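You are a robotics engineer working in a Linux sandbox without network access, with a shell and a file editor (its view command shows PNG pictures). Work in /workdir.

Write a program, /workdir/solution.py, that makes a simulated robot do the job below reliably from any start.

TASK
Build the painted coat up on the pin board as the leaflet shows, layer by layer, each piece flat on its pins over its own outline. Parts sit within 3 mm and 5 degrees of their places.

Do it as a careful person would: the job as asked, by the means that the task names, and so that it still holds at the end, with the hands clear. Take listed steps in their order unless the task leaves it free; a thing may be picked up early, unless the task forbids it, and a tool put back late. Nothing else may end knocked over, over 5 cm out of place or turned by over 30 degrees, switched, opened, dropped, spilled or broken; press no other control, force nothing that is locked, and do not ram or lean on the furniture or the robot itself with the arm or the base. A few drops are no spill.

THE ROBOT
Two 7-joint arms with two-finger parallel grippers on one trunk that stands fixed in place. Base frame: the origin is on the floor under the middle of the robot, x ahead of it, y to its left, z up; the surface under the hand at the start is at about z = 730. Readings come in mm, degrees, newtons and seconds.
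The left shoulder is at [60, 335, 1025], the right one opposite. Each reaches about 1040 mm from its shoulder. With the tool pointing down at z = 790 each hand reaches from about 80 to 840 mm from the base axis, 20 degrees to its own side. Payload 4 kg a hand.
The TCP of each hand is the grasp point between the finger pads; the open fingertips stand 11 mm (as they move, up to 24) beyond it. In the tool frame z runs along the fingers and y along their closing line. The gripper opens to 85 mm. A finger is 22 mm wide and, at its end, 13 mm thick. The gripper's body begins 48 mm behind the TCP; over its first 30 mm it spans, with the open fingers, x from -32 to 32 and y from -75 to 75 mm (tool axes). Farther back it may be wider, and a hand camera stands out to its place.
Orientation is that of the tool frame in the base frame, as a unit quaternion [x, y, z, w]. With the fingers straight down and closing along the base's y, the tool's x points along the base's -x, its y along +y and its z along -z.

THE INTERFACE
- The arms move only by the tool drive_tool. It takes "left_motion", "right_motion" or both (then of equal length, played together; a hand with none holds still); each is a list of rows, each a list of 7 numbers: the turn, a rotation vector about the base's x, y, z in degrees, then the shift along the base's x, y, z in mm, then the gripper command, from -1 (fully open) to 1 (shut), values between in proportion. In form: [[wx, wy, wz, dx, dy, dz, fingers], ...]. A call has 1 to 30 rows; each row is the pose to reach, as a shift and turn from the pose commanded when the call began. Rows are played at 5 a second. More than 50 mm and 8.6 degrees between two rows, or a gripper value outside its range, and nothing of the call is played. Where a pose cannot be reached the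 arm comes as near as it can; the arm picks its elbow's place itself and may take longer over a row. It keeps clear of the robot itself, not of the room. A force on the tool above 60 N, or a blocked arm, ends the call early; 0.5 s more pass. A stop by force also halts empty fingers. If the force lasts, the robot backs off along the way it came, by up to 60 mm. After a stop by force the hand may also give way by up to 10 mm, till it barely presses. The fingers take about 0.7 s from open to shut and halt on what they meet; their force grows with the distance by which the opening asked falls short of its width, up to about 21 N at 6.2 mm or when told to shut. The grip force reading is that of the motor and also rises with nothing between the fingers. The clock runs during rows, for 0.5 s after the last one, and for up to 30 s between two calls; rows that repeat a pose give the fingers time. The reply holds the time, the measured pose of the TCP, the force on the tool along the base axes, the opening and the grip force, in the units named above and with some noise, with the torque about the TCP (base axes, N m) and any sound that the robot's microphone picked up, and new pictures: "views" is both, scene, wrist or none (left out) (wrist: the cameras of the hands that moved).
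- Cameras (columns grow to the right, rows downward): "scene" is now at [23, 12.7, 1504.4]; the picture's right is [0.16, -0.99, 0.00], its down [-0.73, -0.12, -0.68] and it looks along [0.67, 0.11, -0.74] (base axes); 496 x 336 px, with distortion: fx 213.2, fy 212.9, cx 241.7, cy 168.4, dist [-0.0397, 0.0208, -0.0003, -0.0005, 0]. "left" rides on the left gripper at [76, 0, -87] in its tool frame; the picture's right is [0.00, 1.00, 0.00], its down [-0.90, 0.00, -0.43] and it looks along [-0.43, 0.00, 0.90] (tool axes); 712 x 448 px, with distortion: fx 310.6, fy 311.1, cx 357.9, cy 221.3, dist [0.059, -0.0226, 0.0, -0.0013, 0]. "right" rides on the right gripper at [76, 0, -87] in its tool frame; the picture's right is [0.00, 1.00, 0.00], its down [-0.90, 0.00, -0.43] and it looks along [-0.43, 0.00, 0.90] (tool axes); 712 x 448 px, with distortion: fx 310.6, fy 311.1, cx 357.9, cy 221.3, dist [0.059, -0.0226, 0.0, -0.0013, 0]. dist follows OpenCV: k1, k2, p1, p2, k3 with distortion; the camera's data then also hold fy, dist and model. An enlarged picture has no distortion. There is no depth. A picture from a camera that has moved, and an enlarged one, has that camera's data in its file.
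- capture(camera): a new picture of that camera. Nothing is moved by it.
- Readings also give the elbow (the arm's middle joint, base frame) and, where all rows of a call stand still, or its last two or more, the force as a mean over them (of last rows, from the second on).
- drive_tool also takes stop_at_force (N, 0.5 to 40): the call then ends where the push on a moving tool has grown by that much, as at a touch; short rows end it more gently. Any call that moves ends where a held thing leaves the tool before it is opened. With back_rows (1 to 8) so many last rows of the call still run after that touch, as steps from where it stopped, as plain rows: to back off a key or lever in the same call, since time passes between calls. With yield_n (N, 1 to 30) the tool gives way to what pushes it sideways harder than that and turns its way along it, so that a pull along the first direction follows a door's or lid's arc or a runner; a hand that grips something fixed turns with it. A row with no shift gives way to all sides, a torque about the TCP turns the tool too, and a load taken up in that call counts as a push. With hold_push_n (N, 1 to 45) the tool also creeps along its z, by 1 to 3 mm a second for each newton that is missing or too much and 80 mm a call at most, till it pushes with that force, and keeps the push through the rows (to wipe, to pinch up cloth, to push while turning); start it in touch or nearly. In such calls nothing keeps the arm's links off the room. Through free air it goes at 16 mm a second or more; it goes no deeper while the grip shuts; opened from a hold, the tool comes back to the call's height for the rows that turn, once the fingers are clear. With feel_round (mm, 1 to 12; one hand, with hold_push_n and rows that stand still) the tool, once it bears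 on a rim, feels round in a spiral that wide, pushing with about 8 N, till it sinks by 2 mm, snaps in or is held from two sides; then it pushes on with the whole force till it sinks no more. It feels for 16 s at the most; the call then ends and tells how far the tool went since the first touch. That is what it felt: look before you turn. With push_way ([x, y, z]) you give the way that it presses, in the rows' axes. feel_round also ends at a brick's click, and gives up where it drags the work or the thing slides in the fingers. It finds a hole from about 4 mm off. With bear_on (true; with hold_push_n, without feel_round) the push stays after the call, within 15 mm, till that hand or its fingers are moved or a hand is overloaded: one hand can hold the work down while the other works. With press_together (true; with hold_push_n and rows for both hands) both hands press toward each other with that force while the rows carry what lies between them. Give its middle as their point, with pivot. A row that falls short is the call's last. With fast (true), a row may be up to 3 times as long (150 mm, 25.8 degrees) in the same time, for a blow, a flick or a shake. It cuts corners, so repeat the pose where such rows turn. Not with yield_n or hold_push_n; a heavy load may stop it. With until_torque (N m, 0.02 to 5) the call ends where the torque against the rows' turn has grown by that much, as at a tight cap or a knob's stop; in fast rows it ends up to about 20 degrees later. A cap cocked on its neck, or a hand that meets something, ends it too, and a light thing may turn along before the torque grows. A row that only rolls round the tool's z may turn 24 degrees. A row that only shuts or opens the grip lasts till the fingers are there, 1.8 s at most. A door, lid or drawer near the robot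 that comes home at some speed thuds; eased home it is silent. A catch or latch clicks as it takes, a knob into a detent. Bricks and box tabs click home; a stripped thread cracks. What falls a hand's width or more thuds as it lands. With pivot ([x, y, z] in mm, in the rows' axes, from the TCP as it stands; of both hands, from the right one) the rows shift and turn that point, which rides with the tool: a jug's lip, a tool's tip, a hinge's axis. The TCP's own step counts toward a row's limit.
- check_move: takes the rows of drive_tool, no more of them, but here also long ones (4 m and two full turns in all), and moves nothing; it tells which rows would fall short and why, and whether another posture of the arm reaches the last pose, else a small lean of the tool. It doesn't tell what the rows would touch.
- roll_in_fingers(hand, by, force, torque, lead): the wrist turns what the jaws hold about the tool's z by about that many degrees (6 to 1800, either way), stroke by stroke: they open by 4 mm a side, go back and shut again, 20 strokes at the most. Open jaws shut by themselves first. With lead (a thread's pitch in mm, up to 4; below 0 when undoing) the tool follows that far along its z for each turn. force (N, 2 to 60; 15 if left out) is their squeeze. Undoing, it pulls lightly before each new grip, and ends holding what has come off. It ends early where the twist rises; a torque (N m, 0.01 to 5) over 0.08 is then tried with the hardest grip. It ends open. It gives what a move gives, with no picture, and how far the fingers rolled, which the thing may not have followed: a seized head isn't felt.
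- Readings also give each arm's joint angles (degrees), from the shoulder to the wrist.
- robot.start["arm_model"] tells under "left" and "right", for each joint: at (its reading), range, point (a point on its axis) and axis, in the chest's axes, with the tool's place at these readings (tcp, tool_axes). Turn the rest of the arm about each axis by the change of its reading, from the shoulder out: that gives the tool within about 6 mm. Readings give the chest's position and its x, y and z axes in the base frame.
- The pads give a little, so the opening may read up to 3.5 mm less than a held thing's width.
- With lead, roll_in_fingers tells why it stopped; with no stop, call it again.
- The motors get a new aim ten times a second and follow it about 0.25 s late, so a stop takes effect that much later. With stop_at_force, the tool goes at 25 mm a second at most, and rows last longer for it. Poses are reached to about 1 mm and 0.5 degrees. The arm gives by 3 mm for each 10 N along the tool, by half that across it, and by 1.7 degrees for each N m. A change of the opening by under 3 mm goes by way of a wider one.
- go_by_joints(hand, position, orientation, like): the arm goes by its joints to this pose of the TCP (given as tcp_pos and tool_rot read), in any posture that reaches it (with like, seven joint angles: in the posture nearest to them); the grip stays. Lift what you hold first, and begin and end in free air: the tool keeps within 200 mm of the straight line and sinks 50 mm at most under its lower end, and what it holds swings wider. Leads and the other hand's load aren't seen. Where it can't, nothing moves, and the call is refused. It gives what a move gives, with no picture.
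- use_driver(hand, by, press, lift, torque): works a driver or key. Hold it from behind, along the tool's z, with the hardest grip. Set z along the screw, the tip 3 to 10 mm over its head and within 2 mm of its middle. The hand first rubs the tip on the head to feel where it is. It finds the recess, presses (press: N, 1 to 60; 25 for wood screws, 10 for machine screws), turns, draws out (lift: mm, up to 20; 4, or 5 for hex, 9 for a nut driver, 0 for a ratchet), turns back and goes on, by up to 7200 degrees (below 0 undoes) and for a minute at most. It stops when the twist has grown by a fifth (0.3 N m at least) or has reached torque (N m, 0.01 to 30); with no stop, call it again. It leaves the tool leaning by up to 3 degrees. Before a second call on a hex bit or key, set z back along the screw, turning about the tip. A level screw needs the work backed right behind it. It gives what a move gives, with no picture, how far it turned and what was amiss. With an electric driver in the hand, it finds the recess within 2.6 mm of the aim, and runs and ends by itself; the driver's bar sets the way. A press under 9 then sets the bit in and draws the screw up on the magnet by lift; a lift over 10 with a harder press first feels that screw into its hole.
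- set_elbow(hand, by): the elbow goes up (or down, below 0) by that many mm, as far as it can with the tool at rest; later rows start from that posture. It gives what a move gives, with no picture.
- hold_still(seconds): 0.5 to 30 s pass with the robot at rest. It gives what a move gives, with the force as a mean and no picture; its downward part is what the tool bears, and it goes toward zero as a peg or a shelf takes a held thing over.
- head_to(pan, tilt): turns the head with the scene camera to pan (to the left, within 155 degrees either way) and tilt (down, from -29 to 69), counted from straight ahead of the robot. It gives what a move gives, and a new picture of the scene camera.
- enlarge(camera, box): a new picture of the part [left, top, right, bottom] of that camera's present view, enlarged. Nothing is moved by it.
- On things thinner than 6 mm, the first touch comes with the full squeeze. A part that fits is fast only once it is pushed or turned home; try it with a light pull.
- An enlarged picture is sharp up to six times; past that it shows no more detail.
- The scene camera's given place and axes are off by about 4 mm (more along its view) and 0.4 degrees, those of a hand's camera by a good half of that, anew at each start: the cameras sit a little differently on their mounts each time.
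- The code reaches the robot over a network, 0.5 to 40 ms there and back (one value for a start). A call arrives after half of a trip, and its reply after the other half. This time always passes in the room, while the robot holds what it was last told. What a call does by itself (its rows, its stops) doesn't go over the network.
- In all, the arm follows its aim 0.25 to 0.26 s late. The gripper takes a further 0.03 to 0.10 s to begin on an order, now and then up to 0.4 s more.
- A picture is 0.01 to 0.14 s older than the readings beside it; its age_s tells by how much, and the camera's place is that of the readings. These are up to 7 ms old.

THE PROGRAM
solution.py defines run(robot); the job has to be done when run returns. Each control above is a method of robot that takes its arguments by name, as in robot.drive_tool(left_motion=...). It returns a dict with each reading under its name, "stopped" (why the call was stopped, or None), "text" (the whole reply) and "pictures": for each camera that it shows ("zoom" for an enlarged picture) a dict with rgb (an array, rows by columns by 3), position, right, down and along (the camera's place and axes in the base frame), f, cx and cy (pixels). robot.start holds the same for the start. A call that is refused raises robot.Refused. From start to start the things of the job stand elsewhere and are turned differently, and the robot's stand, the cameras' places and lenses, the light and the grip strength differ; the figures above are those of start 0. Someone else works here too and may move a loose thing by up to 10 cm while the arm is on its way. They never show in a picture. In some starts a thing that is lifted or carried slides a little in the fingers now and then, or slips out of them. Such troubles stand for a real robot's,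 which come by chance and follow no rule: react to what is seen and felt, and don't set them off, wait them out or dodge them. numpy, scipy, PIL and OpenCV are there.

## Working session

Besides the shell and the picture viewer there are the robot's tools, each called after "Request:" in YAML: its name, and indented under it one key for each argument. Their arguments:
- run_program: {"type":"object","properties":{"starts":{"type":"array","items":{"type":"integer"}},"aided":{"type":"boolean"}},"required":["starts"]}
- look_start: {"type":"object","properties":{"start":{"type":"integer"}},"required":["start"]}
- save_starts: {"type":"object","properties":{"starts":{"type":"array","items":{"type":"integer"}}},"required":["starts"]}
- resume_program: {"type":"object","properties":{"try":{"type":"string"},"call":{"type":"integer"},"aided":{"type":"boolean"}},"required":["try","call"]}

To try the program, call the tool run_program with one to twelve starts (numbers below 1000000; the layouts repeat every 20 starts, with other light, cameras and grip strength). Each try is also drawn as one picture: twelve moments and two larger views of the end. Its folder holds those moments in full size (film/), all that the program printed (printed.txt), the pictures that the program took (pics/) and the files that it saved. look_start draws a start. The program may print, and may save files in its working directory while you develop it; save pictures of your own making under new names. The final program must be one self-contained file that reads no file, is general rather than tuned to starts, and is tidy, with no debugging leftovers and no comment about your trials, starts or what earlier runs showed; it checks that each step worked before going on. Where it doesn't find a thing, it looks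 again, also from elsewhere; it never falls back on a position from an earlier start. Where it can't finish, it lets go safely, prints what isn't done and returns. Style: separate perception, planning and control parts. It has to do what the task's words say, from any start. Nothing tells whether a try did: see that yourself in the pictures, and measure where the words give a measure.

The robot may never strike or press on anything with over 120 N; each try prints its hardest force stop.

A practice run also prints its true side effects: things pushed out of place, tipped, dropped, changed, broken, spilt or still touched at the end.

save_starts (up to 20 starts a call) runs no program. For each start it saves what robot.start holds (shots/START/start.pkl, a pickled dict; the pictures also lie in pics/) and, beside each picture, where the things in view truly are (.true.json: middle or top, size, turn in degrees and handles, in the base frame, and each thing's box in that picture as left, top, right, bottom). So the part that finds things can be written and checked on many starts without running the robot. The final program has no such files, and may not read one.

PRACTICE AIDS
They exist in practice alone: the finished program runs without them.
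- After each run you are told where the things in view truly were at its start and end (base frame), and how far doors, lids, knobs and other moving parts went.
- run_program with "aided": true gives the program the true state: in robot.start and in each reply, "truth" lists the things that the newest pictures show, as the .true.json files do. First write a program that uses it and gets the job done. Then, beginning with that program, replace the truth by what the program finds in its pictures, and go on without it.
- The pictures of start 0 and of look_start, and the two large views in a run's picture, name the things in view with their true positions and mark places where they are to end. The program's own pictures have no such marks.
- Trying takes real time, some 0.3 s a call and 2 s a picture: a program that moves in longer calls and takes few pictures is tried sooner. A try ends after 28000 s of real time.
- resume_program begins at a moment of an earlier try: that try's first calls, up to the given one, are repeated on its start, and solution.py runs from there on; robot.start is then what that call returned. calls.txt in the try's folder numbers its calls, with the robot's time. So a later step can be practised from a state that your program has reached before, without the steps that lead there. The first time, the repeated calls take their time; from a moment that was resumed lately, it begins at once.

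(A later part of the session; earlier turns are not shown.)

```bash
cd /workdir; cat src/3_plan.py
```

```text
# ----------------------------------------------------------------------------
# Planning
# ----------------------------------------------------------------------------

Pinch = namedtuple("Pinch", "pose width cost")
Grasp = namedtuple("Grasp", "side tool width play cost")  # tool: in the piece's frame

DOWN = turn(y=180.0)
CAMERA_MOUNT = frame((0, 1, 0), (-0.902, 0, -0.4317), (-0.4317, 0, 0.902), (75.6, 0, -87))
SHOULDERS = {"left": np.array([60.0, 335.0, 1025.0]), "right": np.array([60.0, -335.0, 1025.0])}
UPPER_ARM, FOREARM, HAND = 421.0, 314.0, 309.5
PAD_WIDTH = 22.0
TRAVEL_HEIGHT = 55.0  # of fingertips and load over the board
RELEASE_PLAY = 2.0  # between a pad and a piece that is let go


class Solid:
    """All that lies under some polygons of a plane."""

    def __init__(self, polygons, cell=0.5):
        points = np.concatenate(polygons)
        self.cell, self.corner = cell, points.min(axis=0) - 40.0
        size = ((points.max(axis=0) + 40.0 - self.corner) / cell).astype(int)
        outside = np.ones(size[::-1], np.uint8)
        for polygon in polygons:
            fill(outside, (polygon - self.corner) / cell, 0)
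        self.field = cell * cv2.distanceTransform(outside, cv2.DIST_L2, 5)

    def room(self, points):
        """The least distance of some points; height counts threefold, being known better."""
        cells = np.rint((points[:, :2] - self.corner) / self.cell).astype(int)
        columns, rows = np.clip(cells, 0, np.array(self.field.shape[::-1]) - 1).T
        return np.maximum(self.field[rows, columns], 3.0 * points[:, 2]).min()


SOLIDS = {face: Solid([face.polygon]) for piece in PIECES for face in piece.faces}
PIN_SOLIDS = {height: Solid([pin[:2] + PIN_RADIUS * CIRCLE for pin in PINS if pin[2] == height])
              for height in set(PINS[:, 2])}
BOARD_SOLID, MAT_SOLID = Solid([BOARD]), Solid([MAT], 1.0)
TABLE_SOLID = Solid([rectangle(4000.0, 4000.0)], 20.0)
LEAFLET_SOLID = Solid([LEAFLET + 10.0 * np.sign(LEAFLET - LEAFLET.mean(axis=0))], 2.0)


class Scene:
    """Where the things are believed to be."""

    def __init__(self):
        self.board = self.mat = self.leaflet = None
        self.loose = {}
        self.built = []

    def place(self, piece):
        return self.board @ piece.place

    def offset(self, piece):
        """A loose piece's pose, counted from its place."""
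        return inv(self.place(piece)) @ self.loose[piece]

    def wanting(self):
        return [piece for piece in PIECES if piece not in self.built]

    def uppermost(self, piece):
        """The face by which a loose piece is known, or None."""
        return next((face for face in piece.faces if face in self.loose), None)

    def flat_near(self, face, pose):
        """A piece's pose if it lay flat on the mat or on the table, whichever is nearer."""
        levels = self.mat[2, 3] + face.thickness - np.array([0.0, MAT_SIZE[2]])
        return at(levelled(pose), (*pose[:2, 3], levels[abs(levels - pose[2, 3]).argmin()]))

    def admits(self, face, pose):
        """Whether a piece could lie there, not sunk into the board or the table."""
        corners = apply(inv(self.board) @ pose, face.corners)
        floor = np.where(depth_inside(BOARD, corners) > 3.0, 0.0, -BOARD_SIZE[2] - MAT_SIZE[2])
        return (corners[:, 2] > floor - 5.0).all()

    def poses(self):
        return {**self.loose, **{piece: self.place(piece) for piece in self.built}}

    def travel_height(self):
        return self.board[2, 3] + TRAVEL_HEIGHT

    def obstacles(self, but=None):
        return [(TABLE_SOLID, self.mat @ shift(z=-MAT_SIZE[2])), (MAT_SOLID, self.mat),
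                (BOARD_SOLID, self.board), (LEAFLET_SOLID, self.leaflet @ shift(z=10.0)),
                *[(solid, self.board @ shift(z=height)) for height, solid in PIN_SOLIDS.items()],
                *[(SOLIDS[face], pose) for face, pose in self.poses().items() if face != but]]


def room(points, pose, obstacles):
    """How far the points of a body at this pose stay from all obstacles."""
    return min(solid.room(apply(inv(place) @ pose, points)) for solid, place in obstacles)


@lru_cache(maxsize=None)
def hand_points(opening):
    """Points on the faces of the hand that can meet what lies under it."""
    points = []
    for block in hand_blocks(opening):
        low, high = block.min(axis=0), block.max(axis=0)
        spacing = 3.0 if high[2] > -30.0 else 12.0
        cells = grid(*[np.linspace(a, b, int((b - a) / spacing) + 2) for a, b in zip(low, high)])
        points.append(cells[(cells[:, 2] == high[2]) | np.isin(cells[:, 0], (low[0], high[0]))])
    return np.concatenate(points)


def hand_room(tool, width, play, obstacles):
    """The room for a hand that opens and shuts around something of this width."""
    return min(room(hand_points(round(opening)), tool, obstacles)
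               for opening in (width + 2 * play, width - 1.0))


def stance(side, tool):
    """A tool's distance, bearing and height from a shoulder, its twist and its lean."""
    x, y = tool[:2, 3] - SHOULDERS[side][:2]
    bearing = np.degrees(np.arctan2(y, x))
    local = turn(z=-bearing) @ tool @ DOWN
    twist = heading(local) % 360.0
    lean = rotation_vector(turn(z=-twist) @ local)[:2]
    return np.array([np.hypot(x, y), bearing, tool[2, 3], twist, *lean])


def tool_in(side, stance):
    distance, bearing, height, twist, *lean = stance
    return (shift(*SHOULDERS[side][:2], height) @ turn(z=bearing) @ shift(distance)
            @ turn(z=twist) @ turn(*lean) @ DOWN)


def strain(side, tool):
    """How near a pose brings an arm to its limits; infinite beyond them."""
    wrist = apply(tool, (0.0, 0.0, -HAND)) - SHOULDERS[side]
    span = norm(wrist)
    if not 262.0 < span < 715.0:
        return np.inf
    outward = wrist / span
    upward = np.array([0.0, 0.0, 1.0]) - outward[2] * outward
    along = (UPPER_ARM ** 2 + span ** 2 - FOREARM ** 2) / (2 * span)
    elbow = along * outward + np.sqrt(UPPER_ARM ** 2 - along ** 2) * upward / norm(upward)
    bend = np.degrees(np.arccos(np.clip((wrist - elbow) @ tool[:3, 2] / FOREARM, -1.0, 1.0)))
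    twist = abs(wrap(stance(side, tool)[3]))
    margins = np.array([(span - 262.0) / 40, (715.0 - span) / 40, (112.0 - bend) / 15,
                        (twist - 10.0) / 50, (norm(wrist[:2]) - 170.0) / 100])
    return np.inf if margins.min() < 0 else 4.0 * (np.maximum(1.0 - margins, 0.0) ** 2).sum()


def lifted(scene, tool, load=()):
    """The pose above this one at which fingertips and load clear the pins."""
    points = np.concatenate([*hand_blocks(0.0)[:4], *hand_blocks(85.0), *load])
    return shift(z=max(scene.travel_height() - apply(tool, points)[:, 2].min(), 0.0)) @ tool


def within_row(tool, last):
    step = difference(tool, last)
    return norm(step[:3]) < 42.0 and norm(step[3:]) < 8.0


def sweep(side, start, end):
    """Tool poses that lead from one stance to another, easing in and out."""
    for count in range(2, 400, 2):
        middle = [start + (end - start) * (0.5 + k * np.pi / 4 / count) for k in (-1, 1)]
        if within_row(*[tool_in(side, part) for part in middle]):
            shares = 0.5 - 0.5 * np.cos(np.linspace(0.0, np.pi, count + 1))
            tools = [tool_in(side, start + share * (end - start)) for share in shares]
            if all(map(within_row, tools[1:], tools)):
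                break
    return tools[1:]


def plan_route(scene, side, start, goal, load=()):
    """Tool poses from a stance to a pose; they swing round the shoulder, clear of the leaflet."""
    end = stance(side, goal)
    direct = sweep(side, start, end)
    if scene.leaflet is None:
        return direct
    points = np.concatenate([hand_points(85), *load])
    leaflet = [(LEAFLET_SOLID, scene.leaflet @ shift(z=10.0))]
    wanted = min(25.0, *[0.8 * room(points, tool, leaflet) for tool in (direct[0], goal)])
    tools = direct
    for limit in max(start[0], end[0]) - np.array([50.0, 100.0, 200.0]):
        if min(room(points, tool, leaflet) for tool in tools) >= wanted:
            break
        inner = [np.r_[min(part[0], max(limit, 300.0)), part[1:]] for part in (start, end)]
        stops = [start, *inner, end]
        tools = [tool for pair in zip(stops, stops[1:]) for tool in sweep(side, *pair)]
    return [lifted(scene, tool, load) for tool in tools]


def viewpoint(side, target, distance, twist, lean):
    """The tool pose whose camera faces a point, the tool leaning out from the shoulder."""
    bearing = stance(side, shift(*target) @ DOWN)[1]
    camera = turn(z=bearing) @ turn(y=-lean) @ turn(z=twist) @ DOWN @ CAMERA_MOUNT
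    sight = camera[:3, :3] @ (0.0, -0.17, 0.985)
    return at(camera, target - distance * sight) @ inv(CAMERA_MOUNT)


def plan_look(scene, side, target, twist):
    """A comfortable pose, of about this twist, for a wide look at a point; or None."""
    obstacles, options = scene.obstacles(), []
    for spin, lean in grid(np.arange(60.0, 301.0, 30.0), np.arange(-36.0, 37.0, 12.0)):
        tool = lifted(scene, viewpoint(side, target, 250.0, spin, lean))
        options.append((strain(side, tool) + abs(lean) / 12 + abs(spin - twist) / 60, tool))
    for cost, tool in sorted(options, key=lambda option: option[0]):
        if cost < np.inf and room(hand_points(85), tool, obstacles) > 30.0:
            return tool
    return None


@lru_cache(maxsize=None)
def pinches(face):
    """The places at which two flat pads hold a piece without turning it."""
    points, best = rim(face.polygon, 0.5)[0], {}
    for angle in np.arange(0.0, 180.0, 1.5):
        along, across = (points @ turn(z=angle)[:2, :2]).T
        for middle in np.arange(along.min() + 4.0, along.max() - 4.0, 2.0):
            under, near = (abs(along - middle) < PAD_WIDTH / 2 + extra for extra in (0.0, 1.5))
            low, high = across[under].min(), across[under].max()
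            if high - low > 72.0 or np.ptp(across[near]) > high - low + 1.0:
                continue
            upper, lower = along[under & (across > high - 0.5)], along[under & (across < low + 0.5)]
            base = min(upper.max() - lower.min(), lower.max() - upper.min())
            pose = turn(z=angle) @ shift(middle, (low + high) / 2)
            cost = (PAD_WIDTH - base) / 6 + (norm(pose[:2, 3]) / 35) ** 2
            key = angle // 9, middle // 6
            if base > 8.0 and (key not in best or cost < best[key].cost):
                best[key] = Pinch(pose, high - low, cost)
    return list(best.values())


def pinch_tool(pinch, flip, pitch, depth):
    """The tool pose whose pads reach so far down a piece's walls."""
    lean = turn(z=flip) @ turn(y=pitch) @ DOWN
    pad = apply(lean, grid(np.linspace(-PAD_WIDTH / 2, PAD_WIDTH / 2, 12), [0.0],
                           fingertip(pinch.width - 2.0) - np.arange(14.0)))
    low = pad[:, 2].min()
    return pinch.pose @ shift(-pad[pad[:, 2] < low + depth, 0].mean(), 0.0, -depth - low) @ lean


@lru_cache(maxsize=None)
def holds(face):
    """All ways to hold a piece, first those that are firm and face its paint."""
    pitches = (0.0, 12.0, 25.0) if face is face.piece else (0.0, 20.0, 35.0, 50.0)
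    ways = []
    for pinch in pinches(face):
        if abs(pinch.pose[:3, 1] @ face.paintward) < 0.3:
            for flip, pitch in grid((0.0, 180.0), np.union1d(pitches, np.negative(pitches))):
                facing = -(pinch.pose @ turn(z=flip) @ turn(y=pitch) @ DOWN)[:3, 2] @ face.paintward
                cost = pinch.cost + np.degrees(np.arccos(np.clip(facing, -1.0, 1.0))) / 8
                ways += [(cost + spare - 2.0, pinch, flip, pitch, face.thickness - spare)
                         for spare in (2.0, 3.5, 5.0)]
    return sorted(ways, key=lambda way: way[0])


def column_strain(side, tool):
    return max(strain(side, tool), strain(side, shift(z=60.0) @ tool))


def plan_grasp(scene, face, sides, goal=None, failed=()):
    """The best grasp of a loose piece with which it can also be set down at a goal, or None."""
    obstacles, best = scene.obstacles(but=face), Grasp(None, None, 0.0, 0.0, np.inf)
    for firmness, pinch, *way in holds(face):
        if firmness >= best.cost:
            break
        tool = pinch_tool(pinch, *way)
        ends = [pose @ tool for pose in (scene.loose[face], goal) if pose is not None]
        effort, side = min((sum(column_strain(side, end) for end in ends), side) for side in sides)
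        cost = firmness + effort + 2.0 * sum(gap(tool, other) < 12.0 for other in failed)
        if goal is not None and cost < best.cost:
            cost += crowding(hand_room(ends[1], pinch.width, RELEASE_PLAY, obstacles))
        for play in (5.0, 3.5, 2.0):
            if cost + crowding(play) < best.cost:
                total = cost + crowding(min(play, hand_room(ends[0], pinch.width, play, obstacles)))
                if total < best.cost:
                    best = Grasp(side, tool, pinch.width, play, total)
    return best if best.side else None


def crowding(space):
    return max(6.0 / space - 1.5, 0.0) if space > 0.9 else np.inf


def handier_side(source, goal):
    """The arm that is better placed to carry something from one point to another."""
    def effort(side):
        spans = [np.hypot(*(point - SHOULDERS[side])[:2]) for point in (source, goal)]
        return sum(((span - 480.0) / 100.0) ** 4 for span in spans)
    return min(SHOULDERS, key=effort)


def neighbours(scene, face):
    """The loose pieces that lie within a finger's reach of one."""
    return [other for other, pose in scene.loose.items() if other is not face
            and SOLIDS[face].room(apply(inv(scene.loose[face]) @ pose, other.underside)) < 25.0]


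def letting_go(load):
    """How a hand lets a piece go over a level floor, its paint turned up as far as need be.

    Gives the tool's pose and the points over which the piece then falls flat.
    """
    paint = (DOWN @ load.pose)[:3, :3] @ load.face.paintward
    axis = np.cross(paint, (0.0, 0.0, 1.0))
    slope = np.degrees(np.arctan2(norm(axis), paint[2]))
    axis /= max(norm(axis), 1e-9)
    lean = min(slope, np.clip(slope - 55.0, 45.0, 80.0))
    tool = turn(*lean * axis) @ DOWN
    corners = apply(tool @ load.pose, load.face.corners)
    foot = corners[corners[:, 2].argmin()]
    fallen = foot + apply(turn(*(slope - lean) * axis), corners - foot)
    hand = apply(tool, np.concatenate(hand_blocks(load.width)))[:, 2].min() - 1.0 - lean / 15
    origin = np.r_[fallen.mean(axis=0)[:2], min(foot[2], hand)]
    hull = cv2.convexHull(np.float32(np.r_[corners, fallen] - origin)[:, :2].copy())[:, 0]
    return shift(*-origin) @ tool, raised(rim(hull, 5.0)[0])


def plan_rest(scene, side, load):
    """A free spot of the mat for a held piece, and the tool's poses at and after letting go."""
    tool, ground = letting_go(load)
    tools = [tool, tool @ shift(z=-load.face.radius - 20.0)]
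    obstacles, options = scene.obstacles()[2:], []
    for x, y, spin in grid(np.arange(-300.0, 301.0, 25.0), np.arange(-125.0, 126.0, 25.0),
                           np.arange(0.0, 360.0, 30.0)):
        spot = scene.mat @ shift(x, y) @ turn(z=spin)
        if (abs(apply(inv(scene.mat) @ spot, ground)[:, :2]) < MAT[2]).all():
            offset = difference(spot @ tool @ load.pose, scene.board)
            options.append((sum(strain(side, spot @ part) for part in tools)
                            + norm(offset[:2]) / 100 + abs(offset[5]) / 90, spot))
    best_cost, best = np.inf, None
    for cost, spot in sorted(options, key=lambda option: option[0]):
        if cost >= best_cost:
            break
        cost += crowding(room(ground, spot, obstacles) / 6)
        if cost < best_cost:
            cost += crowding(min(hand_room(spot @ part, load.width, 8.0, obstacles) / 3
                                 for part in tools))
        if cost < best_cost:
            best_cost, best = cost, (spot, *[spot @ part for part in tools])
    return best


def plan_probes(piece, entry):
    """Ever wider moves of a piece that rests on pin tips, in short runs.

    A piece that is on higher pins already swings about those; else it spirals.
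    """
    threaded, waiting = piece.holes[piece.entries > entry], piece.holes[piece.entries == entry]
    phases = np.radians(np.arange(45.0, 1801.0, 45.0))
    reach = np.linspace(0.8, 2.8, len(phases))
    xs, ys = reach * np.cos(phases), reach * np.sin(phases)
    if len(threaded):
        pivot = threaded.mean(axis=0)
        swings = np.degrees(1.3 * ys / norm(waiting - pivot, axis=1).max())
        moves = [shift(*pivot + 0.3 * x * CIRCLE[k // 8 * 3 % 12]) @ turn(z=swing) @ shift(*-pivot)
                 for k, (x, swing) in enumerate(zip(xs, swings))]
    else:
        moves = [shift(x, y) for x, y in zip(xs, ys)]
    return [moves[k:k + 4] for k in range(0, len(moves), 4)]


def plan_press(scene, piece, side):
    """The pose at which shut fingers bear on a threaded piece, near its pins; or None."""
    pose, obstacles = scene.loose[piece], scene.obstacles(but=piece)
    spots = piece.underside[:, :2]
    for spot in spots[np.argsort(norm(spots - piece.holes.mean(axis=0), axis=1))][:400:2]:
        for spin in (0.0, 90.0, 180.0, 270.0):
            tool = shift(*spot, fingertip(0.0)) @ turn(z=spin) @ DOWN
            if (column_strain(side, pose @ tool) < 2.0
                    and room(hand_points(0), scene.place(piece) @ shift(z=1.0) @ tool, obstacles) > 2.0):
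                return levelled(pose) @ tool
    return None


def hole_error(piece, offset):
    """How far the holes of a piece are off their pins, given its offset from its place."""
    return norm(apply(offset, raised(piece.holes, -THICKNESS))[:, :2] - piece.holes, axis=1).max()


def hole_heights(piece, offset):
    return apply(offset, raised(piece.holes))[:, 2]


def next_entry(piece, offset):
    """The height of the highest pin tips that a piece has yet to pass, or 0."""
    return piece.entries[hole_heights(piece, offset) > piece.entries - 3.0].max(initial=0.0)


def is_threaded(piece, offset):
    return hole_error(piece, offset) < 2.5 and not next_entry(piece, offset)


def is_seated(piece, offset):
    return is_threaded(piece, offset) and apply(offset, raised(piece.polygon))[:, 2].max() < 2.5
```

```bash
cd /workdir; cat src/4_do.py | head -330
```

```text
# ----------------------------------------------------------------------------
# Control
# ----------------------------------------------------------------------------

ATTEMPTS = 12
FULL_OPENING = 85.0
LIGHT_PUSH, FIRM_PUSH = 2.5, 5.0  # newtons; more turns a piece in the fingers


class Trouble(Exception):
    """A step did not work."""


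def zoom(robot, camera, finder, points):
    """An enlarged picture of what lies around some points; finder is the camera's whole view."""
    pixels, size = finder.pixels(points), np.array(finder.hidden.shape[::-1])
    low = np.clip(pixels.min(axis=0) - 6, 0, size - 40).astype(int)
    high = np.clip(pixels.max(axis=0) + 6, low + 40, size).astype(int)
    return robot.enlarge(camera=camera, box=[*low.tolist(), *high.tolist()])["pictures"]["zoom"]


def around(face, pose, margin):
    """The corners of a piece's surroundings."""
    low, high = face.polygon.min(axis=0) - margin, face.polygon.max(axis=0) + margin
    return apply(pose, box(*zip(low, high), (0.0, -face.thickness)))


class Load:
    """A piece in a hand; the anchor is its pose there as touch has told it."""

    def __init__(self, face, width, pose):
        self.face, self.width = face, width
        self.pose = self.anchor = pose


class Arm:
    """An arm with its gripper and its camera."""

    def __init__(self, robot, side):
        self.robot, self.side = robot, side
        self.sign = 1.0 if side == "left" else -1.0
        self.offset = np.zeros(3)  # from the arm's readings to the common frame
        self.read(robot.start)
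        self.aim, self.asked, self.parked, self.load = self.tool, FULL_OPENING, False, None
        picture = robot.start["pictures"][side]
        self.finder = View(picture, camera_pose(picture))
        self.camera_offset = (self.tool @ CAMERA_MOUNT)[:3, 3] - picture["position"]
        self.camera_error, self.tint = np.eye(4), np.zeros(3)

    def read(self, reply):
        self.tool = shift(*(self.offset + reply[self.side + "_tcp_pos"]))
        self.tool[:3, :3] = Rotation.from_quat(reply[self.side + "_tool_rot"]).as_matrix()
        self.opening = reply[self.side + "_gripper_width"]
        self.last_joint = reply[self.side + "_joint angles"][6]

    def stance(self):
        """The present stance, its twist counted as the last joint is wound."""
        now = stance(self.side, self.tool)
        now[3] += 360.0 * round((180.0 - self.sign * self.last_joint - now[3]) / 360.0)
        return now

    def holds(self):
        return self.load is not None and self.opening > self.asked + 2.5

    def cargo(self):
        """The corners of what the hand holds, in the tool frame."""
        return [apply(self.load.pose, self.load.face.corners)] if self.load else []

    def play(self, tools, **options):
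        """Plays up to 30 poses; tells whether it got through them."""
        fingers = float(np.clip(1.0 - 2.0 * self.asked / FULL_OPENING, -1.0, 1.0))
        rows = [[*np.roll(difference(tool, self.aim), 3).tolist(), fingers] for tool in tools]
        try:
            reply = self.robot.drive_tool(**{self.side + "_motion": rows}, **options)
        except self.robot.Refused as refusal:
            raise Trouble(f"a move was refused: {refusal}") from refusal
        self.read(reply)
        self.aim, self.parked = self.tool if reply["stopped"] else tools[-1], False
        if reply["stopped"]: note('stopped', reply["stopped"][:90], reply[self.side + "_ft_force"], self.tool[:3, 3])  #DEV
        if self.load and not self.holds():
            raise Trouble("it slipped out of the fingers")
        return not reply["stopped"]

    def drive(self, tools, guard=None):
        """Passes through some poses; tells whether it got through without a touch.

        The arm moves in small jerks, so half of what it misses by is put down to chance.
        """
        options = {"stop_at_force": guard} if guard else {}
        if not all(self.play(tools[k:k + 30], **options) for k in range(0, len(tools), 30)):
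            return False
        self.aim = nudged(self.aim, 0.5 * difference(self.tool, self.aim))
        return True

    def glide(self, goal, step=15.0, guard=None):
        """Goes straight to a pose."""
        way = difference(goal, self.aim)
        count = int(max(norm(way[:3]) / step, norm(way[3:]) / 4.0)) + 1
        return self.drive([nudged(self.aim, way * (k + 1) / count) for k in range(count)], guard)

    def settle(self, goal, lever=30.0):
        """Tries a few times to stand right over a pose, also with what reaches out so far."""
        for _ in range(5):
            way = difference(goal, self.tool)
            if norm(way[:2]) + lever * np.radians(abs(way[5])) < 0.65 and gap(goal, self.tool) < 2.0:
                break
            self.glide(goal)
        note('   settle', difference(goal, self.tool), _)  #DEV

    def press(self, tools, force):
        """Bears down with a force while it passes over some poses."""
        self.play([at(tool, (*tool[:2, 3], self.aim[2, 3])) for tool in tools],
                  hold_push_n=force, push_way=[0.0, 0.0, -1.0])
        self.aim = at(self.aim, (*self.aim[:2, 3], self.tool[2, 3] - 1.0))

    def sink(self, force):
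        """Goes down until it bears on something."""
        for _ in range(8):
            height = self.tool[2, 3]
            self.press([self.aim] * 8, force)
            note('      sink', self.tool[:3, 3])  #DEV
            if self.tool[2, 3] > height - 1.5:
                break

    def travel(self, scene, goal):
        self.aim = self.tool
        if not self.drive(plan_route(scene, self.side, self.stance(), goal, self.cargo())):
            raise Trouble(f"the {self.side} arm was stopped on its way")
        if gap(goal, self.tool) > 12.0:
            raise Trouble(f"the {self.side} arm fell short")

    def hover(self, scene, goal):
        self.travel(scene, lifted(scene, goal, self.cargo()))

    def rise(self, scene):
        """Goes straight up to the height for travel, slowly at first."""
        top = lifted(scene, self.tool, self.cargo())
        way = top[2, 3] - self.tool[2, 3]
        self.drive([at(top, top[:3, 3] - (0.0, 0.0, way * (1.0 - share ** 2)))
                    for share in np.linspace(0.0, 1.0, int(way / 7.0) + 2)[1:]])

    def park(self, scene):
        if not self.parked:
            self.travel(scene, tool_in(self.side, (390.0, 35.0 * self.sign, 980.0, 180.0, 0, 0)))
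            self.parked = True

    def grip(self, opening):
        self.asked = float(np.clip(opening, 0.0, FULL_OPENING))
        self.play([self.aim] * 3)

    def release(self, play):
        opening, self.load = self.load.width + 2 * play, None
        self.grip(opening)

    def look(self, around=None):
        """A view from the hand: the whole one, or enlarged around some points."""
        if around is None:
            picture = self.robot.capture(camera=self.side)["pictures"][self.side]
        else:
            self.finder.pose = self.tool @ CAMERA_MOUNT @ self.camera_error
            picture = zoom(self.robot, self.side, self.finder, around)
        pose = shift(*(self.offset + self.camera_offset)) @ camera_pose(picture) @ self.camera_error
        view = View(picture, pose, self.tint)
        view.hide_hand(self.tool, self.opening)
        view.rgb = picture["rgb"]  #DEV
        return view


class Lookout:
    """Moves the cameras and keeps the scene up to date."""

    def __init__(self, robot):
        self.robot, self.scene = robot, Scene()
        self.arms = {side: Arm(robot, side) for side in SHOULDERS}
        self.head_error = np.eye(4)  # from the head camera's frame to the common one

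    def use(self, side):
        """Makes way for an arm."""
        for arm in self.arms.values():
            if arm.side != side:
                arm.park(self.scene)
        return self.arms.get(side)

    def visit(self, target, twist=None, side=None):
        """Brings a hand's camera over a point, and gives that arm."""
        scene = self.scene
        arm = self.use(side or handier_side(target, scene.board[:3, 3]))
        tool = plan_look(scene, arm.side, target, twist or arm.stance()[3])
        if tool is None:
            raise Trouble("there is no place to look from")
        arm.travel(scene, tool)
        return arm

    def hide_fixtures(self, view):
        scene = self.scene
        view.hide(apply(scene.board, np.r_[raised(BOARD), raised(BOARD, -BOARD_SIZE[2])]))
        view.hide(apply(scene.leaflet, raised(LEAFLET)))
        for piece in scene.built:
            view.hide_piece(piece, scene.place(piece))

    def survey(self):
        """Finds board, mat, leaflet and loose pieces with the head camera."""
        scene = self.scene
        self.use(None)
        picture = self.robot.head_to(pan=0.0, tilt=55.0)["pictures"]["scene"]
        whole = View(picture, self.head_error @ camera_pose(picture))
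        height = TABLE_HEIGHT + MAT_SIZE[2] + BOARD_SIZE[2]
        if scene.board is None:
            scene.board = find_board([whole], (520.0, 0.0, height), (800.0, 1200.0)).pose
        x, y = scene.board[:2, 3]
        pictures = [zoom(self.robot, "scene", whole,
                         raised(rectangle(500.0, 350.0)) + (x + 10.0, y + side, height - 8.0))
                    for side in (0.0, -345.0, 345.0)]
        middle = View(pictures[0], self.head_error @ camera_pose(pictures[0]))
        tint = mat_tint([middle], scene.board)
        tiles = [View(tile, self.head_error @ camera_pose(tile), tint) for tile in pictures]
        if scene.mat is None:
            scene.board = fit_outline([middle], BOARD_OUTLINE, scene.board, (8, 5, 3), FLAT).pose
            scene.mat = find_mat(tiles, scene.board)
            scene.leaflet = find_leaflet(whole, scene.mat)
        for tile in tiles:
            self.hide_fixtures(tile)
        chart = Chart(tiles, scene.mat @ shift(z=THICKNESS), (1100.0, 560.0), 1.5)
        found = spot_pieces(chart, scene.wanting(), 0.25)
        scene.loose = {piece: match.pose for piece, match in found.items()}
        note('survey', {p.name: round(m.score, 2) for p, m in found.items()})  #DEV

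    def calibrate(self, side):
        """Finds how a hand's camera sits, and gives the board's pose as that arm sees it."""
        scene, arm = self.scene, self.use(side)
        middle, views = scene.board[:3, 3], []
        inward = np.r_[SHOULDERS[side][:2] - middle[:2], 0.0]
        for twist, lean, nearer in ((60, 0, 80.0), (140, 22, 0.0), (220, 22, 0.0), (300, 0, 80.0)):
            target = middle + nearer * inward / norm(inward)
            arm.travel(scene, viewpoint(side, target, 245.0, twist, lean))
            views.append(arm.look(apply(scene.board, raised(BOARD * 1.25))))
        given = views[0].pose
        fit = fit_outline(views, BOARD_OUTLINE, scene.board, (20, 12, 8, 5, 3, 2, 1.2, 1, 1),
                          (15.0, 15.0, 5.0, 0.5, 0.5, 3.0), camera_slack=(3, 3, 4, 0.4, 0.4, 0.4))
        if fit.quality < 0.5:
            raise Trouble("the board was not found")
        arm.camera_error = arm.camera_error @ inv(given) @ views[0].pose
        arm.tint = arm.tint + mat_tint(views, fit.pose)
        note('calibrated', side, fit.quality, difference(arm.camera_error, np.eye(4)), difference(fit.pose, shift() @ turn(z=-90)))  #DEV
        return levelled(fit.pose)

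    def prepare(self):
        """Brings the head camera and both hands into one frame, that of the right arm."""
        scene = self.scene
        self.survey()
        left, right = self.calibrate("left"), self.calibrate("right")
        self.arms["left"].offset = right[:3, 3] - left[:3, 3]
        self.arms["left"].tool[:3, 3] += self.arms["left"].offset
        self.head_error = shift(*(right[:3, 3] - scene.board[:3, 3]))
        scene.board, scene.mat = right, self.head_error @ scene.mat
        scene.leaflet = self.head_error @ scene.leaflet
        scene.loose = {piece: self.head_error @ pose for piece, pose in scene.loose.items()}

    def sight_board(self, arm):
        """Renews the board's pose as a hand sees it past the pieces."""
        scene = self.scene
        view = arm.look(apply(scene.board, raised(BOARD * 1.15)))
        for piece, pose in scene.poses().items():
            view.hide_piece(piece, pose)
        if arm.load:
            view.hide_piece(arm.load.face, arm.tool @ arm.load.pose)
        for spans, slack in (((3, 2, 1.2, 1), UNMOVED), ((14, 10, 7, 5, 3, 2, 1.2, 1), STEADY)):
            fit = fit_outline([view], BOARD_OUTLINE, scene.board, spans, slack)
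            show('board', view, None, fit, difference(fit.pose, scene.board))  #DEV
            if fit.quality > SURE:
                scene.board = at(levelled(fit.pose), (*fit.pose[:2, 3], scene.board[2, 3]))
                return
        raise Trouble("the board was not where it had been seen")

    def look_over(self, arm, face):
        """Renews the places of what lies around a piece; gives where that may be."""
        scene, view = self.scene, arm.look()
        self.hide_fixtures(view)
        plane = at(scene.mat, (*scene.loose[face][:2, 3], scene.mat[2, 3] + THICKNESS))
        found = spot_pieces(Chart([view], plane, (440.0, 440.0), 1.5), scene.wanting(), 0.3)
        guesses = [scene.loose[face]]
        if face in found:
            guesses.insert(0 if found[face].score > SURE else 1, found[face].pose)
        scene.loose.update({piece: match.pose for piece, match in found.items()
                            if match.score > SURE and scene.uppermost(piece) in (piece, None)})
        note('look_over', {p.name: round(m.score, 2) for p, m in found.items()})  #DEV
        for other, pose in scene.loose.items():
            view.hide_piece(other, pose)
        scene.mat = fit_outline([view], MAT_OUTLINE, scene.mat, (10, 6, 3),
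                                (4.0, 4.0, 0.01, 0.01, 0.01, 0.5)).pose
        return guesses

    def measure(self, arm, face, guess, margin=14.0):
        """Renews a loose piece's pose from a close view; tells whether that worked."""
        view = arm.look(around(face, guess, margin))
        fit = measure_face(view, face, guess)
        fit = steadied(view, face, fit, self.scene.flat_near(face, fit.pose))
        show('measure', view, face, fit)  #DEV
        if fit.quality < SURE or not self.scene.admits(face, fit.pose):
            return False
        on_edge = face.paintward[1]
        self.scene.loose[face] = paint_up_front(view, face, fit.pose) if on_edge else fit.pose
        return True

    def confirm(self, piece, twist):
        """Measures a piece and its neighbours where it is thought to be; gives the arm or None."""
        scene, face = self.scene, self.scene.uppermost(piece)
        if face is None:
            return None
        arm = self.visit(scene.loose[face][:3, 3], twist)
        if not any(self.measure(arm, face, guess) for guess in self.look_over(arm, face)):
            del scene.loose[face]
            return None
        for other in neighbours(scene, face):
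            self.measure(arm, other, scene.loose[other])
        return arm

    def scan(self, piece, spot, twist):
        """Looks around a point for a piece that may lie any way up, on top of anything."""
        scene = self.scene
        arm = self.visit(spot, twist)
        view = arm.look()
        view.hide(apply(scene.leaflet, raised(LEAFLET)))
        for other, pose in scene.poses().items():
            if other.paint == piece.paint:
                view.hide_piece(other, pose)
        offers = []
        for height, size in ((THICKNESS, (560.0, 440.0)), (45.0, (320.0, 360.0))):
```

```bash
cd /workdir; cat src/4_do.py | tail -n +331; cat dev/tail.py; cat dev/ld.py dev/lg.sh dev/sh.py dev/ed.py
```

```text
            middle = spot if height == THICKNESS else scene.board[:3, 3]
            chart = Chart([view], at(scene.mat, (*middle[:2], scene.mat[2, 3] + height)), size, 1.5)
            offers += [(match, face) for face in piece.faces
                       for match in chart.find(face.polygon, face.paint)[:2] if match.score > 0.2]
        note('scan', spot, [(piece.faces.index(f), round(m.score, 2), m.pose[:3, 3].round()) for m, f in offers])  #DEV
        for match, face in sorted(offers, key=lambda offer: -offer[0].score)[:4]:
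            if self.measure(arm, face, match.pose, 30.0):
                return

    def locate(self, piece, twist):
        """Finds and measures a piece, looking ever farther; gives the arm that saw it."""
        spots = apply(self.scene.mat, raised([(0, 0), (-230, 0), (230, 0), (-400, 0), (400, 0)]))
        searches = [partial(self.scan, piece, spot, twist) for spot in spots]
        for search in [None, self.survey, *searches]:
            if search:
                search()
            if arm := self.confirm(piece, twist):
                return arm
        raise Trouble("it was not found")

    def in_hand(self, arm):
        """Measures anew how a piece lies in the hand."""
        load = arm.load
        guess = arm.tool @ load.pose
        view = arm.look(around(load.face, guess, 10.0))
        free = measure_held(view, load.face, guess, arm.tool)
        fit = steadied(view, load.face, free, arm.tool @ load.anchor)
        show('in_hand', view, load.face, fit, difference(fit.pose, guess), arm.opening, 'SLID' * (fit is free))  #DEV
        if fit.quality < 0.4:
            raise Trouble("it was not seen in the hand")
        load.pose = inv(arm.tool) @ fit.pose
        if fit is free:
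            load.anchor = load.pose

    def inspect(self, arm, piece):
        """Measures how a piece sits on its pins, from several sides if need be."""
        scene = self.scene
        for twist in (None, 90.0, 270.0, 180.0):
            self.visit(scene.board[:3, 3], twist, arm.side)
            self.sight_board(arm)
            place = scene.place(piece)
            view = arm.look(around(piece, place, 12.0))
            fits = [fit_outline([view], seated_outline(piece), place @ shift(z=height),
                                (3.0, 2.0, 1.4, 1.0, 1.0), PINNED) for height in (0.0, 5.0)]
            fit = max(fits, key=lambda fit: fit.quality)
            show('placed', view, piece, fit, difference(fit.pose, place), distance(piece, fit.pose, place))  #DEV
            if fit.quality > 0.5:
                scene.loose[piece] = fit.pose
                return
        del scene.loose[piece]
        raise Trouble("it was not seen on its pins")


class Builder:
    """Brings the pieces to their places."""

    def __init__(self, robot):
        self.lookout = Lookout(robot)
        self.scene, self.arms = self.lookout.scene, self.lookout.arms
        self.tried = defaultdict(list)

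    def pick(self, face, grasp):
        """Takes a loose piece, and gives the arm that holds it."""
        scene, arm = self.scene, self.lookout.use(grasp.side)
        note('grasp', grasp.side, grasp.width, grasp.play, grasp.cost, stance(grasp.side, scene.loose[face] @ grasp.tool), stance(grasp.side, scene.place(face.piece) @ grasp.tool))  #DEV
        arm.asked = grasp.width + 2 * grasp.play
        expected = scene.loose[face]
        self.tried[face].append(grasp.tool)
        arm.hover(scene, shift(z=20.0) @ expected @ grasp.tool)
        if (not self.lookout.measure(arm, face, expected)
                or distance(face, scene.loose[face], expected) > 6.0):
            raise Trouble("it was not where it had been seen")
        goal = scene.loose[face] @ grasp.tool
        above = shift(z=face.thickness + 5.0) @ goal
        if not arm.glide(above, 4.0, guard=5.0):
            raise Trouble("the hand met something above it")
        arm.settle(above)
        if not arm.glide(goal, 1.5, guard=4.0) and gap(goal, arm.tool) > 3.0:
            raise Trouble("a finger met something beside it")
        note('   at grasp', difference(goal, arm.tool), arm.opening)  #DEV
        arm.grip(grasp.width - 10.0)
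        note('   gripped', grasp.width, arm.opening)  #DEV
        arm.load = Load(face, grasp.width, inv(arm.tool) @ scene.loose[face])
        try:
            if not grasp.width - 4.0 < arm.opening < grasp.width + 2.5:
                raise Trouble("the fingers missed it")
            if face is face.piece:
                self.lookout.in_hand(arm)
        except Trouble:
            arm.release(grasp.play + 1.0)
            raise
        del scene.loose[face]
        arm.rise(scene)
        return arm

    def lay_down(self, arm):
        """Puts what a hand holds on a free part of the mat, painted side up."""
        scene, piece = self.scene, arm.load.face.piece
        plan = plan_rest(scene, arm.side, arm.load)
        if plan is None:
            raise Trouble("there is no room to lay it down")
        spot, goal, away = plan
        note('lay_down', spot[:3, 3], stance(arm.side, goal), tilt(goal @ arm.load.pose))  #DEV
        arm.hover(scene, goal)
        arm.glide(shift(z=0.5) @ goal, 4.0, guard=4.0)
        scene.loose[piece] = spot @ shift(z=THICKNESS)
        arm.release(8.0)
        arm.glide(away, 6.0)
        arm.rise(scene)

    def offset(self, arm):
        """A held piece's pose, counted from its place."""
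        return inv(self.scene.place(arm.load.face)) @ arm.tool @ arm.load.pose

    def over(self, arm, height=0.0, move=np.eye(4)):
        """The tool pose that holds a piece over its place."""
        return self.scene.place(arm.load.face) @ move @ shift(z=height) @ inv(arm.load.pose)

    def sight(self, arm):
        self.lookout.in_hand(arm)
        self.lookout.sight_board(arm)

    def probe(self, arm, entry):
        """Moves a piece about on the tips of its pins; tells whether it sank past them."""
        piece = arm.load.face
        for moves in plan_probes(piece, entry):
            arm.press([self.over(arm, move=move) for move in moves], LIGHT_PUSH)
            note('      probe', difference(self.offset(arm), np.eye(4)))  #DEV
            if next_entry(piece, self.offset(arm)) < entry:
                arm.press([arm.tool], LIGHT_PUSH)
                arm.sink(LIGHT_PUSH)
                return True
        return False

    def thread(self, arm):
        """Brings a held piece onto all of its pins."""
        load, piece = arm.load, arm.load.face
        entry = piece.entries.max()
        arm.hover(self.scene, self.over(arm))
        self.sight(arm)
        arm.glide(lifted(self.scene, self.over(arm), arm.cargo()))
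        if not arm.glide(self.over(arm, entry + 3.0), 3.0, guard=5.0):
            raise Trouble("it met something above its pins")
        for _ in range(4):
            self.sight(arm)
            arm.settle(self.over(arm, entry + 2.5), piece.radius)
            note('   ready', entry, hole_error(piece, self.offset(arm)))  #DEV
            arm.sink(LIGHT_PUSH)
            while entry := next_entry(piece, self.offset(arm)):
                note('   STALL', piece.name, _, entry, hole_heights(piece, self.offset(arm)).max())  #DEV
                if not self.probe(arm, entry):
                    break
            else:
                return
            error = hole_heights(piece, self.offset(arm)).max() - (entry - 0.4)
            if abs(error) < 2.5:
                load.anchor = inv(arm.tool) @ shift(z=-error) @ arm.tool @ load.pose
            arm.glide(self.over(arm, entry + 2.5), 1.0)
        raise Trouble("it would not go on its pins")

    def seat(self, arm):
        """Eases a threaded piece down to the layer below, and lets go."""
        piece = arm.load.face
        for _ in range(3):
            note('   DOWN', piece.name, _, difference(self.offset(arm), np.eye(4)))  #DEV
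            if hole_heights(piece, self.offset(arm)).max() < 1.5:
                break
            self.lookout.in_hand(arm)
            arm.press([self.over(arm, move=shift(*0.6 * spot)) for spot in CIRCLE], FIRM_PUSH)
            arm.sink(FIRM_PUSH)
        arm.release(RELEASE_PLAY)
        self.scene.loose[piece] = self.scene.place(piece)
        arm.rise(self.scene)

    def press_home(self, arm, piece):
        """Pushes a piece that hangs on its pins down with shut fingers."""
        goal = plan_press(self.scene, piece, arm.side)
        if goal is None:
            raise Trouble("there is no room to press it down")
        arm.asked = 0.0
        arm.hover(self.scene, goal)
        arm.glide(shift(z=5.0) @ goal, 4.0, guard=4.0)
        arm.sink(FIRM_PUSH)
        arm.rise(self.scene)

    def move_aside(self, face):
        """Lays a piece, or else one that is in its way, where it is easier to take."""
        for other in [face, *neighbours(self.scene, face)]:
            grasp = plan_grasp(self.scene, other, SHOULDERS, None, self.tried[other])
            if grasp:
                self.lay_down(self.pick(other, grasp))
                return
        raise Trouble("there is no room to take it")

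    def advance(self, piece, attempt):
        """Takes a piece a step further; tells whether it is in its place."""
        scene = self.scene
        arm = self.lookout.locate(piece, (180.0, 90.0, 270.0)[attempt % 3])
        face = scene.uppermost(piece)
        if face is not piece:
            self.move_aside(face)
            return False
        if not is_threaded(piece, scene.offset(piece)):
            grasp = (plan_grasp(scene, piece, [arm.side], scene.place(piece), self.tried[piece])
                     or plan_grasp(scene, piece, SHOULDERS, scene.place(piece), self.tried[piece]))
            if grasp is None:
                self.move_aside(piece)
                return False
            arm = self.pick(piece, grasp)
            self.thread(arm)
            self.seat(arm)
        for _ in range(3):
            self.lookout.inspect(arm, piece)
            if is_seated(piece, scene.offset(piece)):
                return True
            if is_threaded(piece, scene.offset(piece)):
                self.press_home(arm, piece)
        return False

    def recover(self):
        """Brings both hands up, empty."""
        for arm in self.arms.values():
            if not arm.holds():
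                arm.load = None
            if not arm.parked:
                arm.rise(self.scene)
            if arm.load:
                self.lay_down(arm)

    def build(self, piece):
        for attempt in range(ATTEMPTS):
            note('=====', piece.name, attempt)  #DEV
            try:
                self.recover()
                if self.advance(piece, attempt):
                    del self.scene.loose[piece]
                    self.scene.built.append(piece)
                    return True
            except Trouble as trouble:
                print(f"{piece.name}: {trouble}")
                note('TROUBLE', piece.name, trouble)  #DEV
        return False

    def work(self):
        self.lookout.prepare()
        for piece in PIECES:
            if not self.build(piece):
                break
        self.recover()
        self.lookout.use(None)
        print("Not built:", [piece.name for piece in self.scene.wanting()])


def run(robot):
    Builder(robot).work()


# ---- development only ----
import pickle, time, traceback
np.set_printoptions(precision=2, suppress=True, linewidth=220)
import sys
REC = []; VIEWS = []
COUNT = [0]
LOG = []
def note(*a):
    if not LOG: LOG.append(open('log.txt', 'w', buffering=1))
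    print('[%d]' % len(REC), *[round(float(x), 2) if isinstance(x, (float, np.floating)) else x for x in a], file=LOG[0])
def show(tag, view, piece, fit, *a):
    COUNT[0] += 1
    note('  ', tag, '#%d' % COUNT[0], (piece.piece.name + ['', ' BACK', ' EDGE'][piece.piece.faces.index(piece)]) if piece else '', 'q %.2f seen %.2f' % (fit.quality, fit.seen), fit.pose[:3, 3], 'tilt %.1f' % tilt(fit.pose), *a)
    L = sys._getframe(1).f_locals
    VIEWS.append(dict(n=COUNT[0], tag=tag, pic=[list(e['pictures'].values())[0] for _, _, e in REC if e['pictures']][-1], pose=view.pose, tint=np.log(view.rgb[0, 0] + 4.) - view.logs[0, 0], hidden=cv2.imencode('.png', view.hidden)[1], piece=piece and piece.piece.name, face=piece and piece.piece.faces.index(piece), fit=fit.pose, q=fit.quality, guess=L.get('guess', L.get('place'))))
    im = view.rgb.copy(); im[view.hidden > 0] = im[view.hidden > 0] * 0.6
    for u in view.pixels(apply(fit.pose, np.concatenate([e.points for e in (piece.outline if piece else BOARD_OUTLINE)]))):
        if abs(u).max() < 5000: cv2.circle(im, (int(round(u[0] * 4)), int(round(u[1] * 4))), 4, (0, 0, 255), -1, cv2.LINE_AA, 2)
    cv2.imwrite('v%03d_%s.jpg' % (COUNT[0], tag), im[..., ::-1])
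class Rec:
    def __init__(s, r): s.r = r; s.start = r.start; s.Refused = r.Refused
    def __getattr__(s, n):
        def f(**k):
            rep = getattr(s.r, n)(**k); e = dict(rep)
            e['pictures'] = {c: dict(p, rgb=cv2.imencode('.png', p['rgb'], [cv2.IMWRITE_PNG_COMPRESSION, 1])[1]) for c, p in (rep.get('pictures') or {}).items()}
            REC.append((n, k, e))
            for l in rep['text'].split('\n'):
                if 'reach' in l or 'sound' in l.lower() or 'heard' in l.lower(): note('   TEXT', l[:200])
            return rep
        return f
_run = run
def run(robot):
    t0 = time.process_time()
    try: _run(Rec(robot))
    except Exception: print(traceback.format_exc())
    print('calls', len(REC), 'pictures', sum(bool(e['pictures']) for _, _, e in REC), 'cpu', round(time.process_time() - t0), 't', [e['t'] for _, _, e in REC if 't' in e][-1:])
    pickle.dump(VIEWS, open('views.pkl', 'wb'))
    pickle.dump((dict(robot.start), REC), open('rec.pkl', 'wb'))

DROP = @DROP@
if DROP:
    _thread = Builder.thread; _done = set()
    def thread(self, arm):
        piece = arm.load.face
        if piece not in _done and (DROP == 1 or piece.name in DROP):
            _done.add(piece); rng = np.random.default_rng(int(abs(arm.tool[0, 3]) * 100))
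            tools = plan_route(self.scene, arm.side, arm.stance(), lifted(self.scene, self.over(arm), arm.cargo()), arm.cargo())
            far = rng.uniform(0, 170); k = min(i for i, t in enumerate(tools) if norm(t[:2, 3] - tools[-1][:2, 3]) <= far)
            arm.aim = arm.tool
            if k > 1: arm.drive(tools[:max(k - 4, 1)])
            rest = (tools + tools[-1:] * 8)[max(k - 4, 1):][:12]
            g = lambda w: 1 - 2 * w / 85
            rows = [[*np.roll(difference(t, arm.aim), 3).tolist(), g(arm.load.width + 5) if 2 <= i < 7 else g(arm.asked)] for i, t in enumerate(rest)]
            e = arm.robot.drive_tool(**{arm.side + '_motion': rows}); arm.read(e); arm.aim = arm.tool if e['stopped'] else rest[-1]
            arm.load = None; arm.grip(arm.asked)
            note('DROPPED', piece.name, far)
            raise Trouble('dropped for a test')
        _thread(self, arm)
    Builder.thread = thread
import os; os.environ["OPENBLAS_NUM_THREADS"]="1"
import sys,glob,pickle,time,os
for f in sorted(glob.glob('/workdir/src/[0-9]_*.py')): exec(compile(open(f).read(),f,'exec'))
note=lambda *a:None; show=note
np.set_printoptions(precision=2,suppress=True,linewidth=220)
from vis import sheet,load,STARTS
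TN=dict(zip(['left olive sleeve','right olive sleeve','olive underlayer','chestnut bodice','violet collar','chestnut checked skirt panel','brown checked skirt panel','cream belt','cream belt ties'],PIECES))
def tpose(t):
    p=TN[t['name']]; c=(p.polygon.min(0)+p.polygon.max(0))/2
    return shift(*t['centre'])@turn(z=t['yaw'])@shift(-c[0],-c[1],4.5)
def toolpose(e):
    M=shift(*e['p']); M[:3,:3]=Rotation.from_quat(e['q']).as_matrix(); return M
MOUNT0=frame((0,1,0),(-0.902,0,-0.4317),(-0.4317,0,0.902),(75.6,0,-87))
def draw(view,rgb,items):
    im=rgb.copy()
    for o,pose,col in items:
        for u in view.pixels(apply(pose,np.concatenate([e.points for e in o]))):
            if abs(u).max()<5000: cv2.circle(im,(int(round(u[0]*4)),int(round(u[1]*4))),4,col,-1,cv2.LINE_AA,2)
    return im

NAMED={p.name:p for p in PIECES}
def mkview(v):
    rgb=cv2.imdecode(v['pic']['rgb'],1); w=View(dict(v['pic'],rgb=rgb),v['pose'],v['tint']); w.hidden=cv2.imdecode(v['hidden'],0); w.rgb=rgb; return w
def views(prefix,tags=None,names=None):
    for f in sorted(glob.glob('/workdir/runs/%s*/views.pkl'%prefix)):
        for v in pickle.load(open(f,'rb')):
            if (tags is None or v['tag'] in tags) and (names is None or v['piece'] in names): v['run']=f.split('/')[-2]; yield v
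#!/bin/bash
# summary of logs
for d in /workdir/runs/$1*; do echo "## $(basename $d)"; grep -E "${2:-TROUBLE|STALL|SLID|stopped|TEXT}" $d/log.txt | cut -c1-${3:-170}; done
import sys,glob,cv2,numpy as np
run=glob.glob('/workdir/runs/%s*'%sys.argv[1])[0]; cols=int(sys.argv[2]); W=int(sys.argv[3]); ims=[]
for n in sys.argv[4:]:
    if n[0]=='@': run=glob.glob('/workdir/runs/%s*'%n[1:])[0]; continue
    f=glob.glob(run+'/v%03d_*'%int(n))[0] if n.isdigit() else glob.glob(run+'/'+n)[0]; im=cv2.imread(f); s=min(W/im.shape[1],W*.8/im.shape[0]); im=cv2.resize(im,None,fx=s,fy=s,interpolation=cv2.INTER_AREA)
    c=np.zeros((int(W*.8)+1,W+1,3),np.uint8); c[:im.shape[0],:im.shape[1]]=im; cv2.putText(c,n,(4,18),0,.6,(0,255,255),2); ims.append(c)
while len(ims)%cols: ims.append(ims[0]*0)
cv2.imwrite('/workdir/dev/a.png',np.vstack([np.hstack(ims[i:i+cols]) for i in range(0,len(ims),cols)]))
H,S,P,D='/workdir/src/1_head.py','/workdir/src/2_see.py','/workdir/src/3_plan.py','/workdir/src/4_do.py'
def sub(f,a,b,n=1):
    s=open(f).read(); assert s.count(a)>=1,(f,a); assert n==0 or s.count(a)==1,('many',a); open(f,'w').write(s.replace(a,b))
def swap(f,start,end,new):
    """replaces from the text start up to (not including) the text end"""
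    s=open(f).read(); assert s.count(start)==1,(start,s.count(start)); i=s.index(start); j=s.index(end,i+len(start)) if end else len(s); open(f,'w').write(s[:i]+new+s[j:])
```

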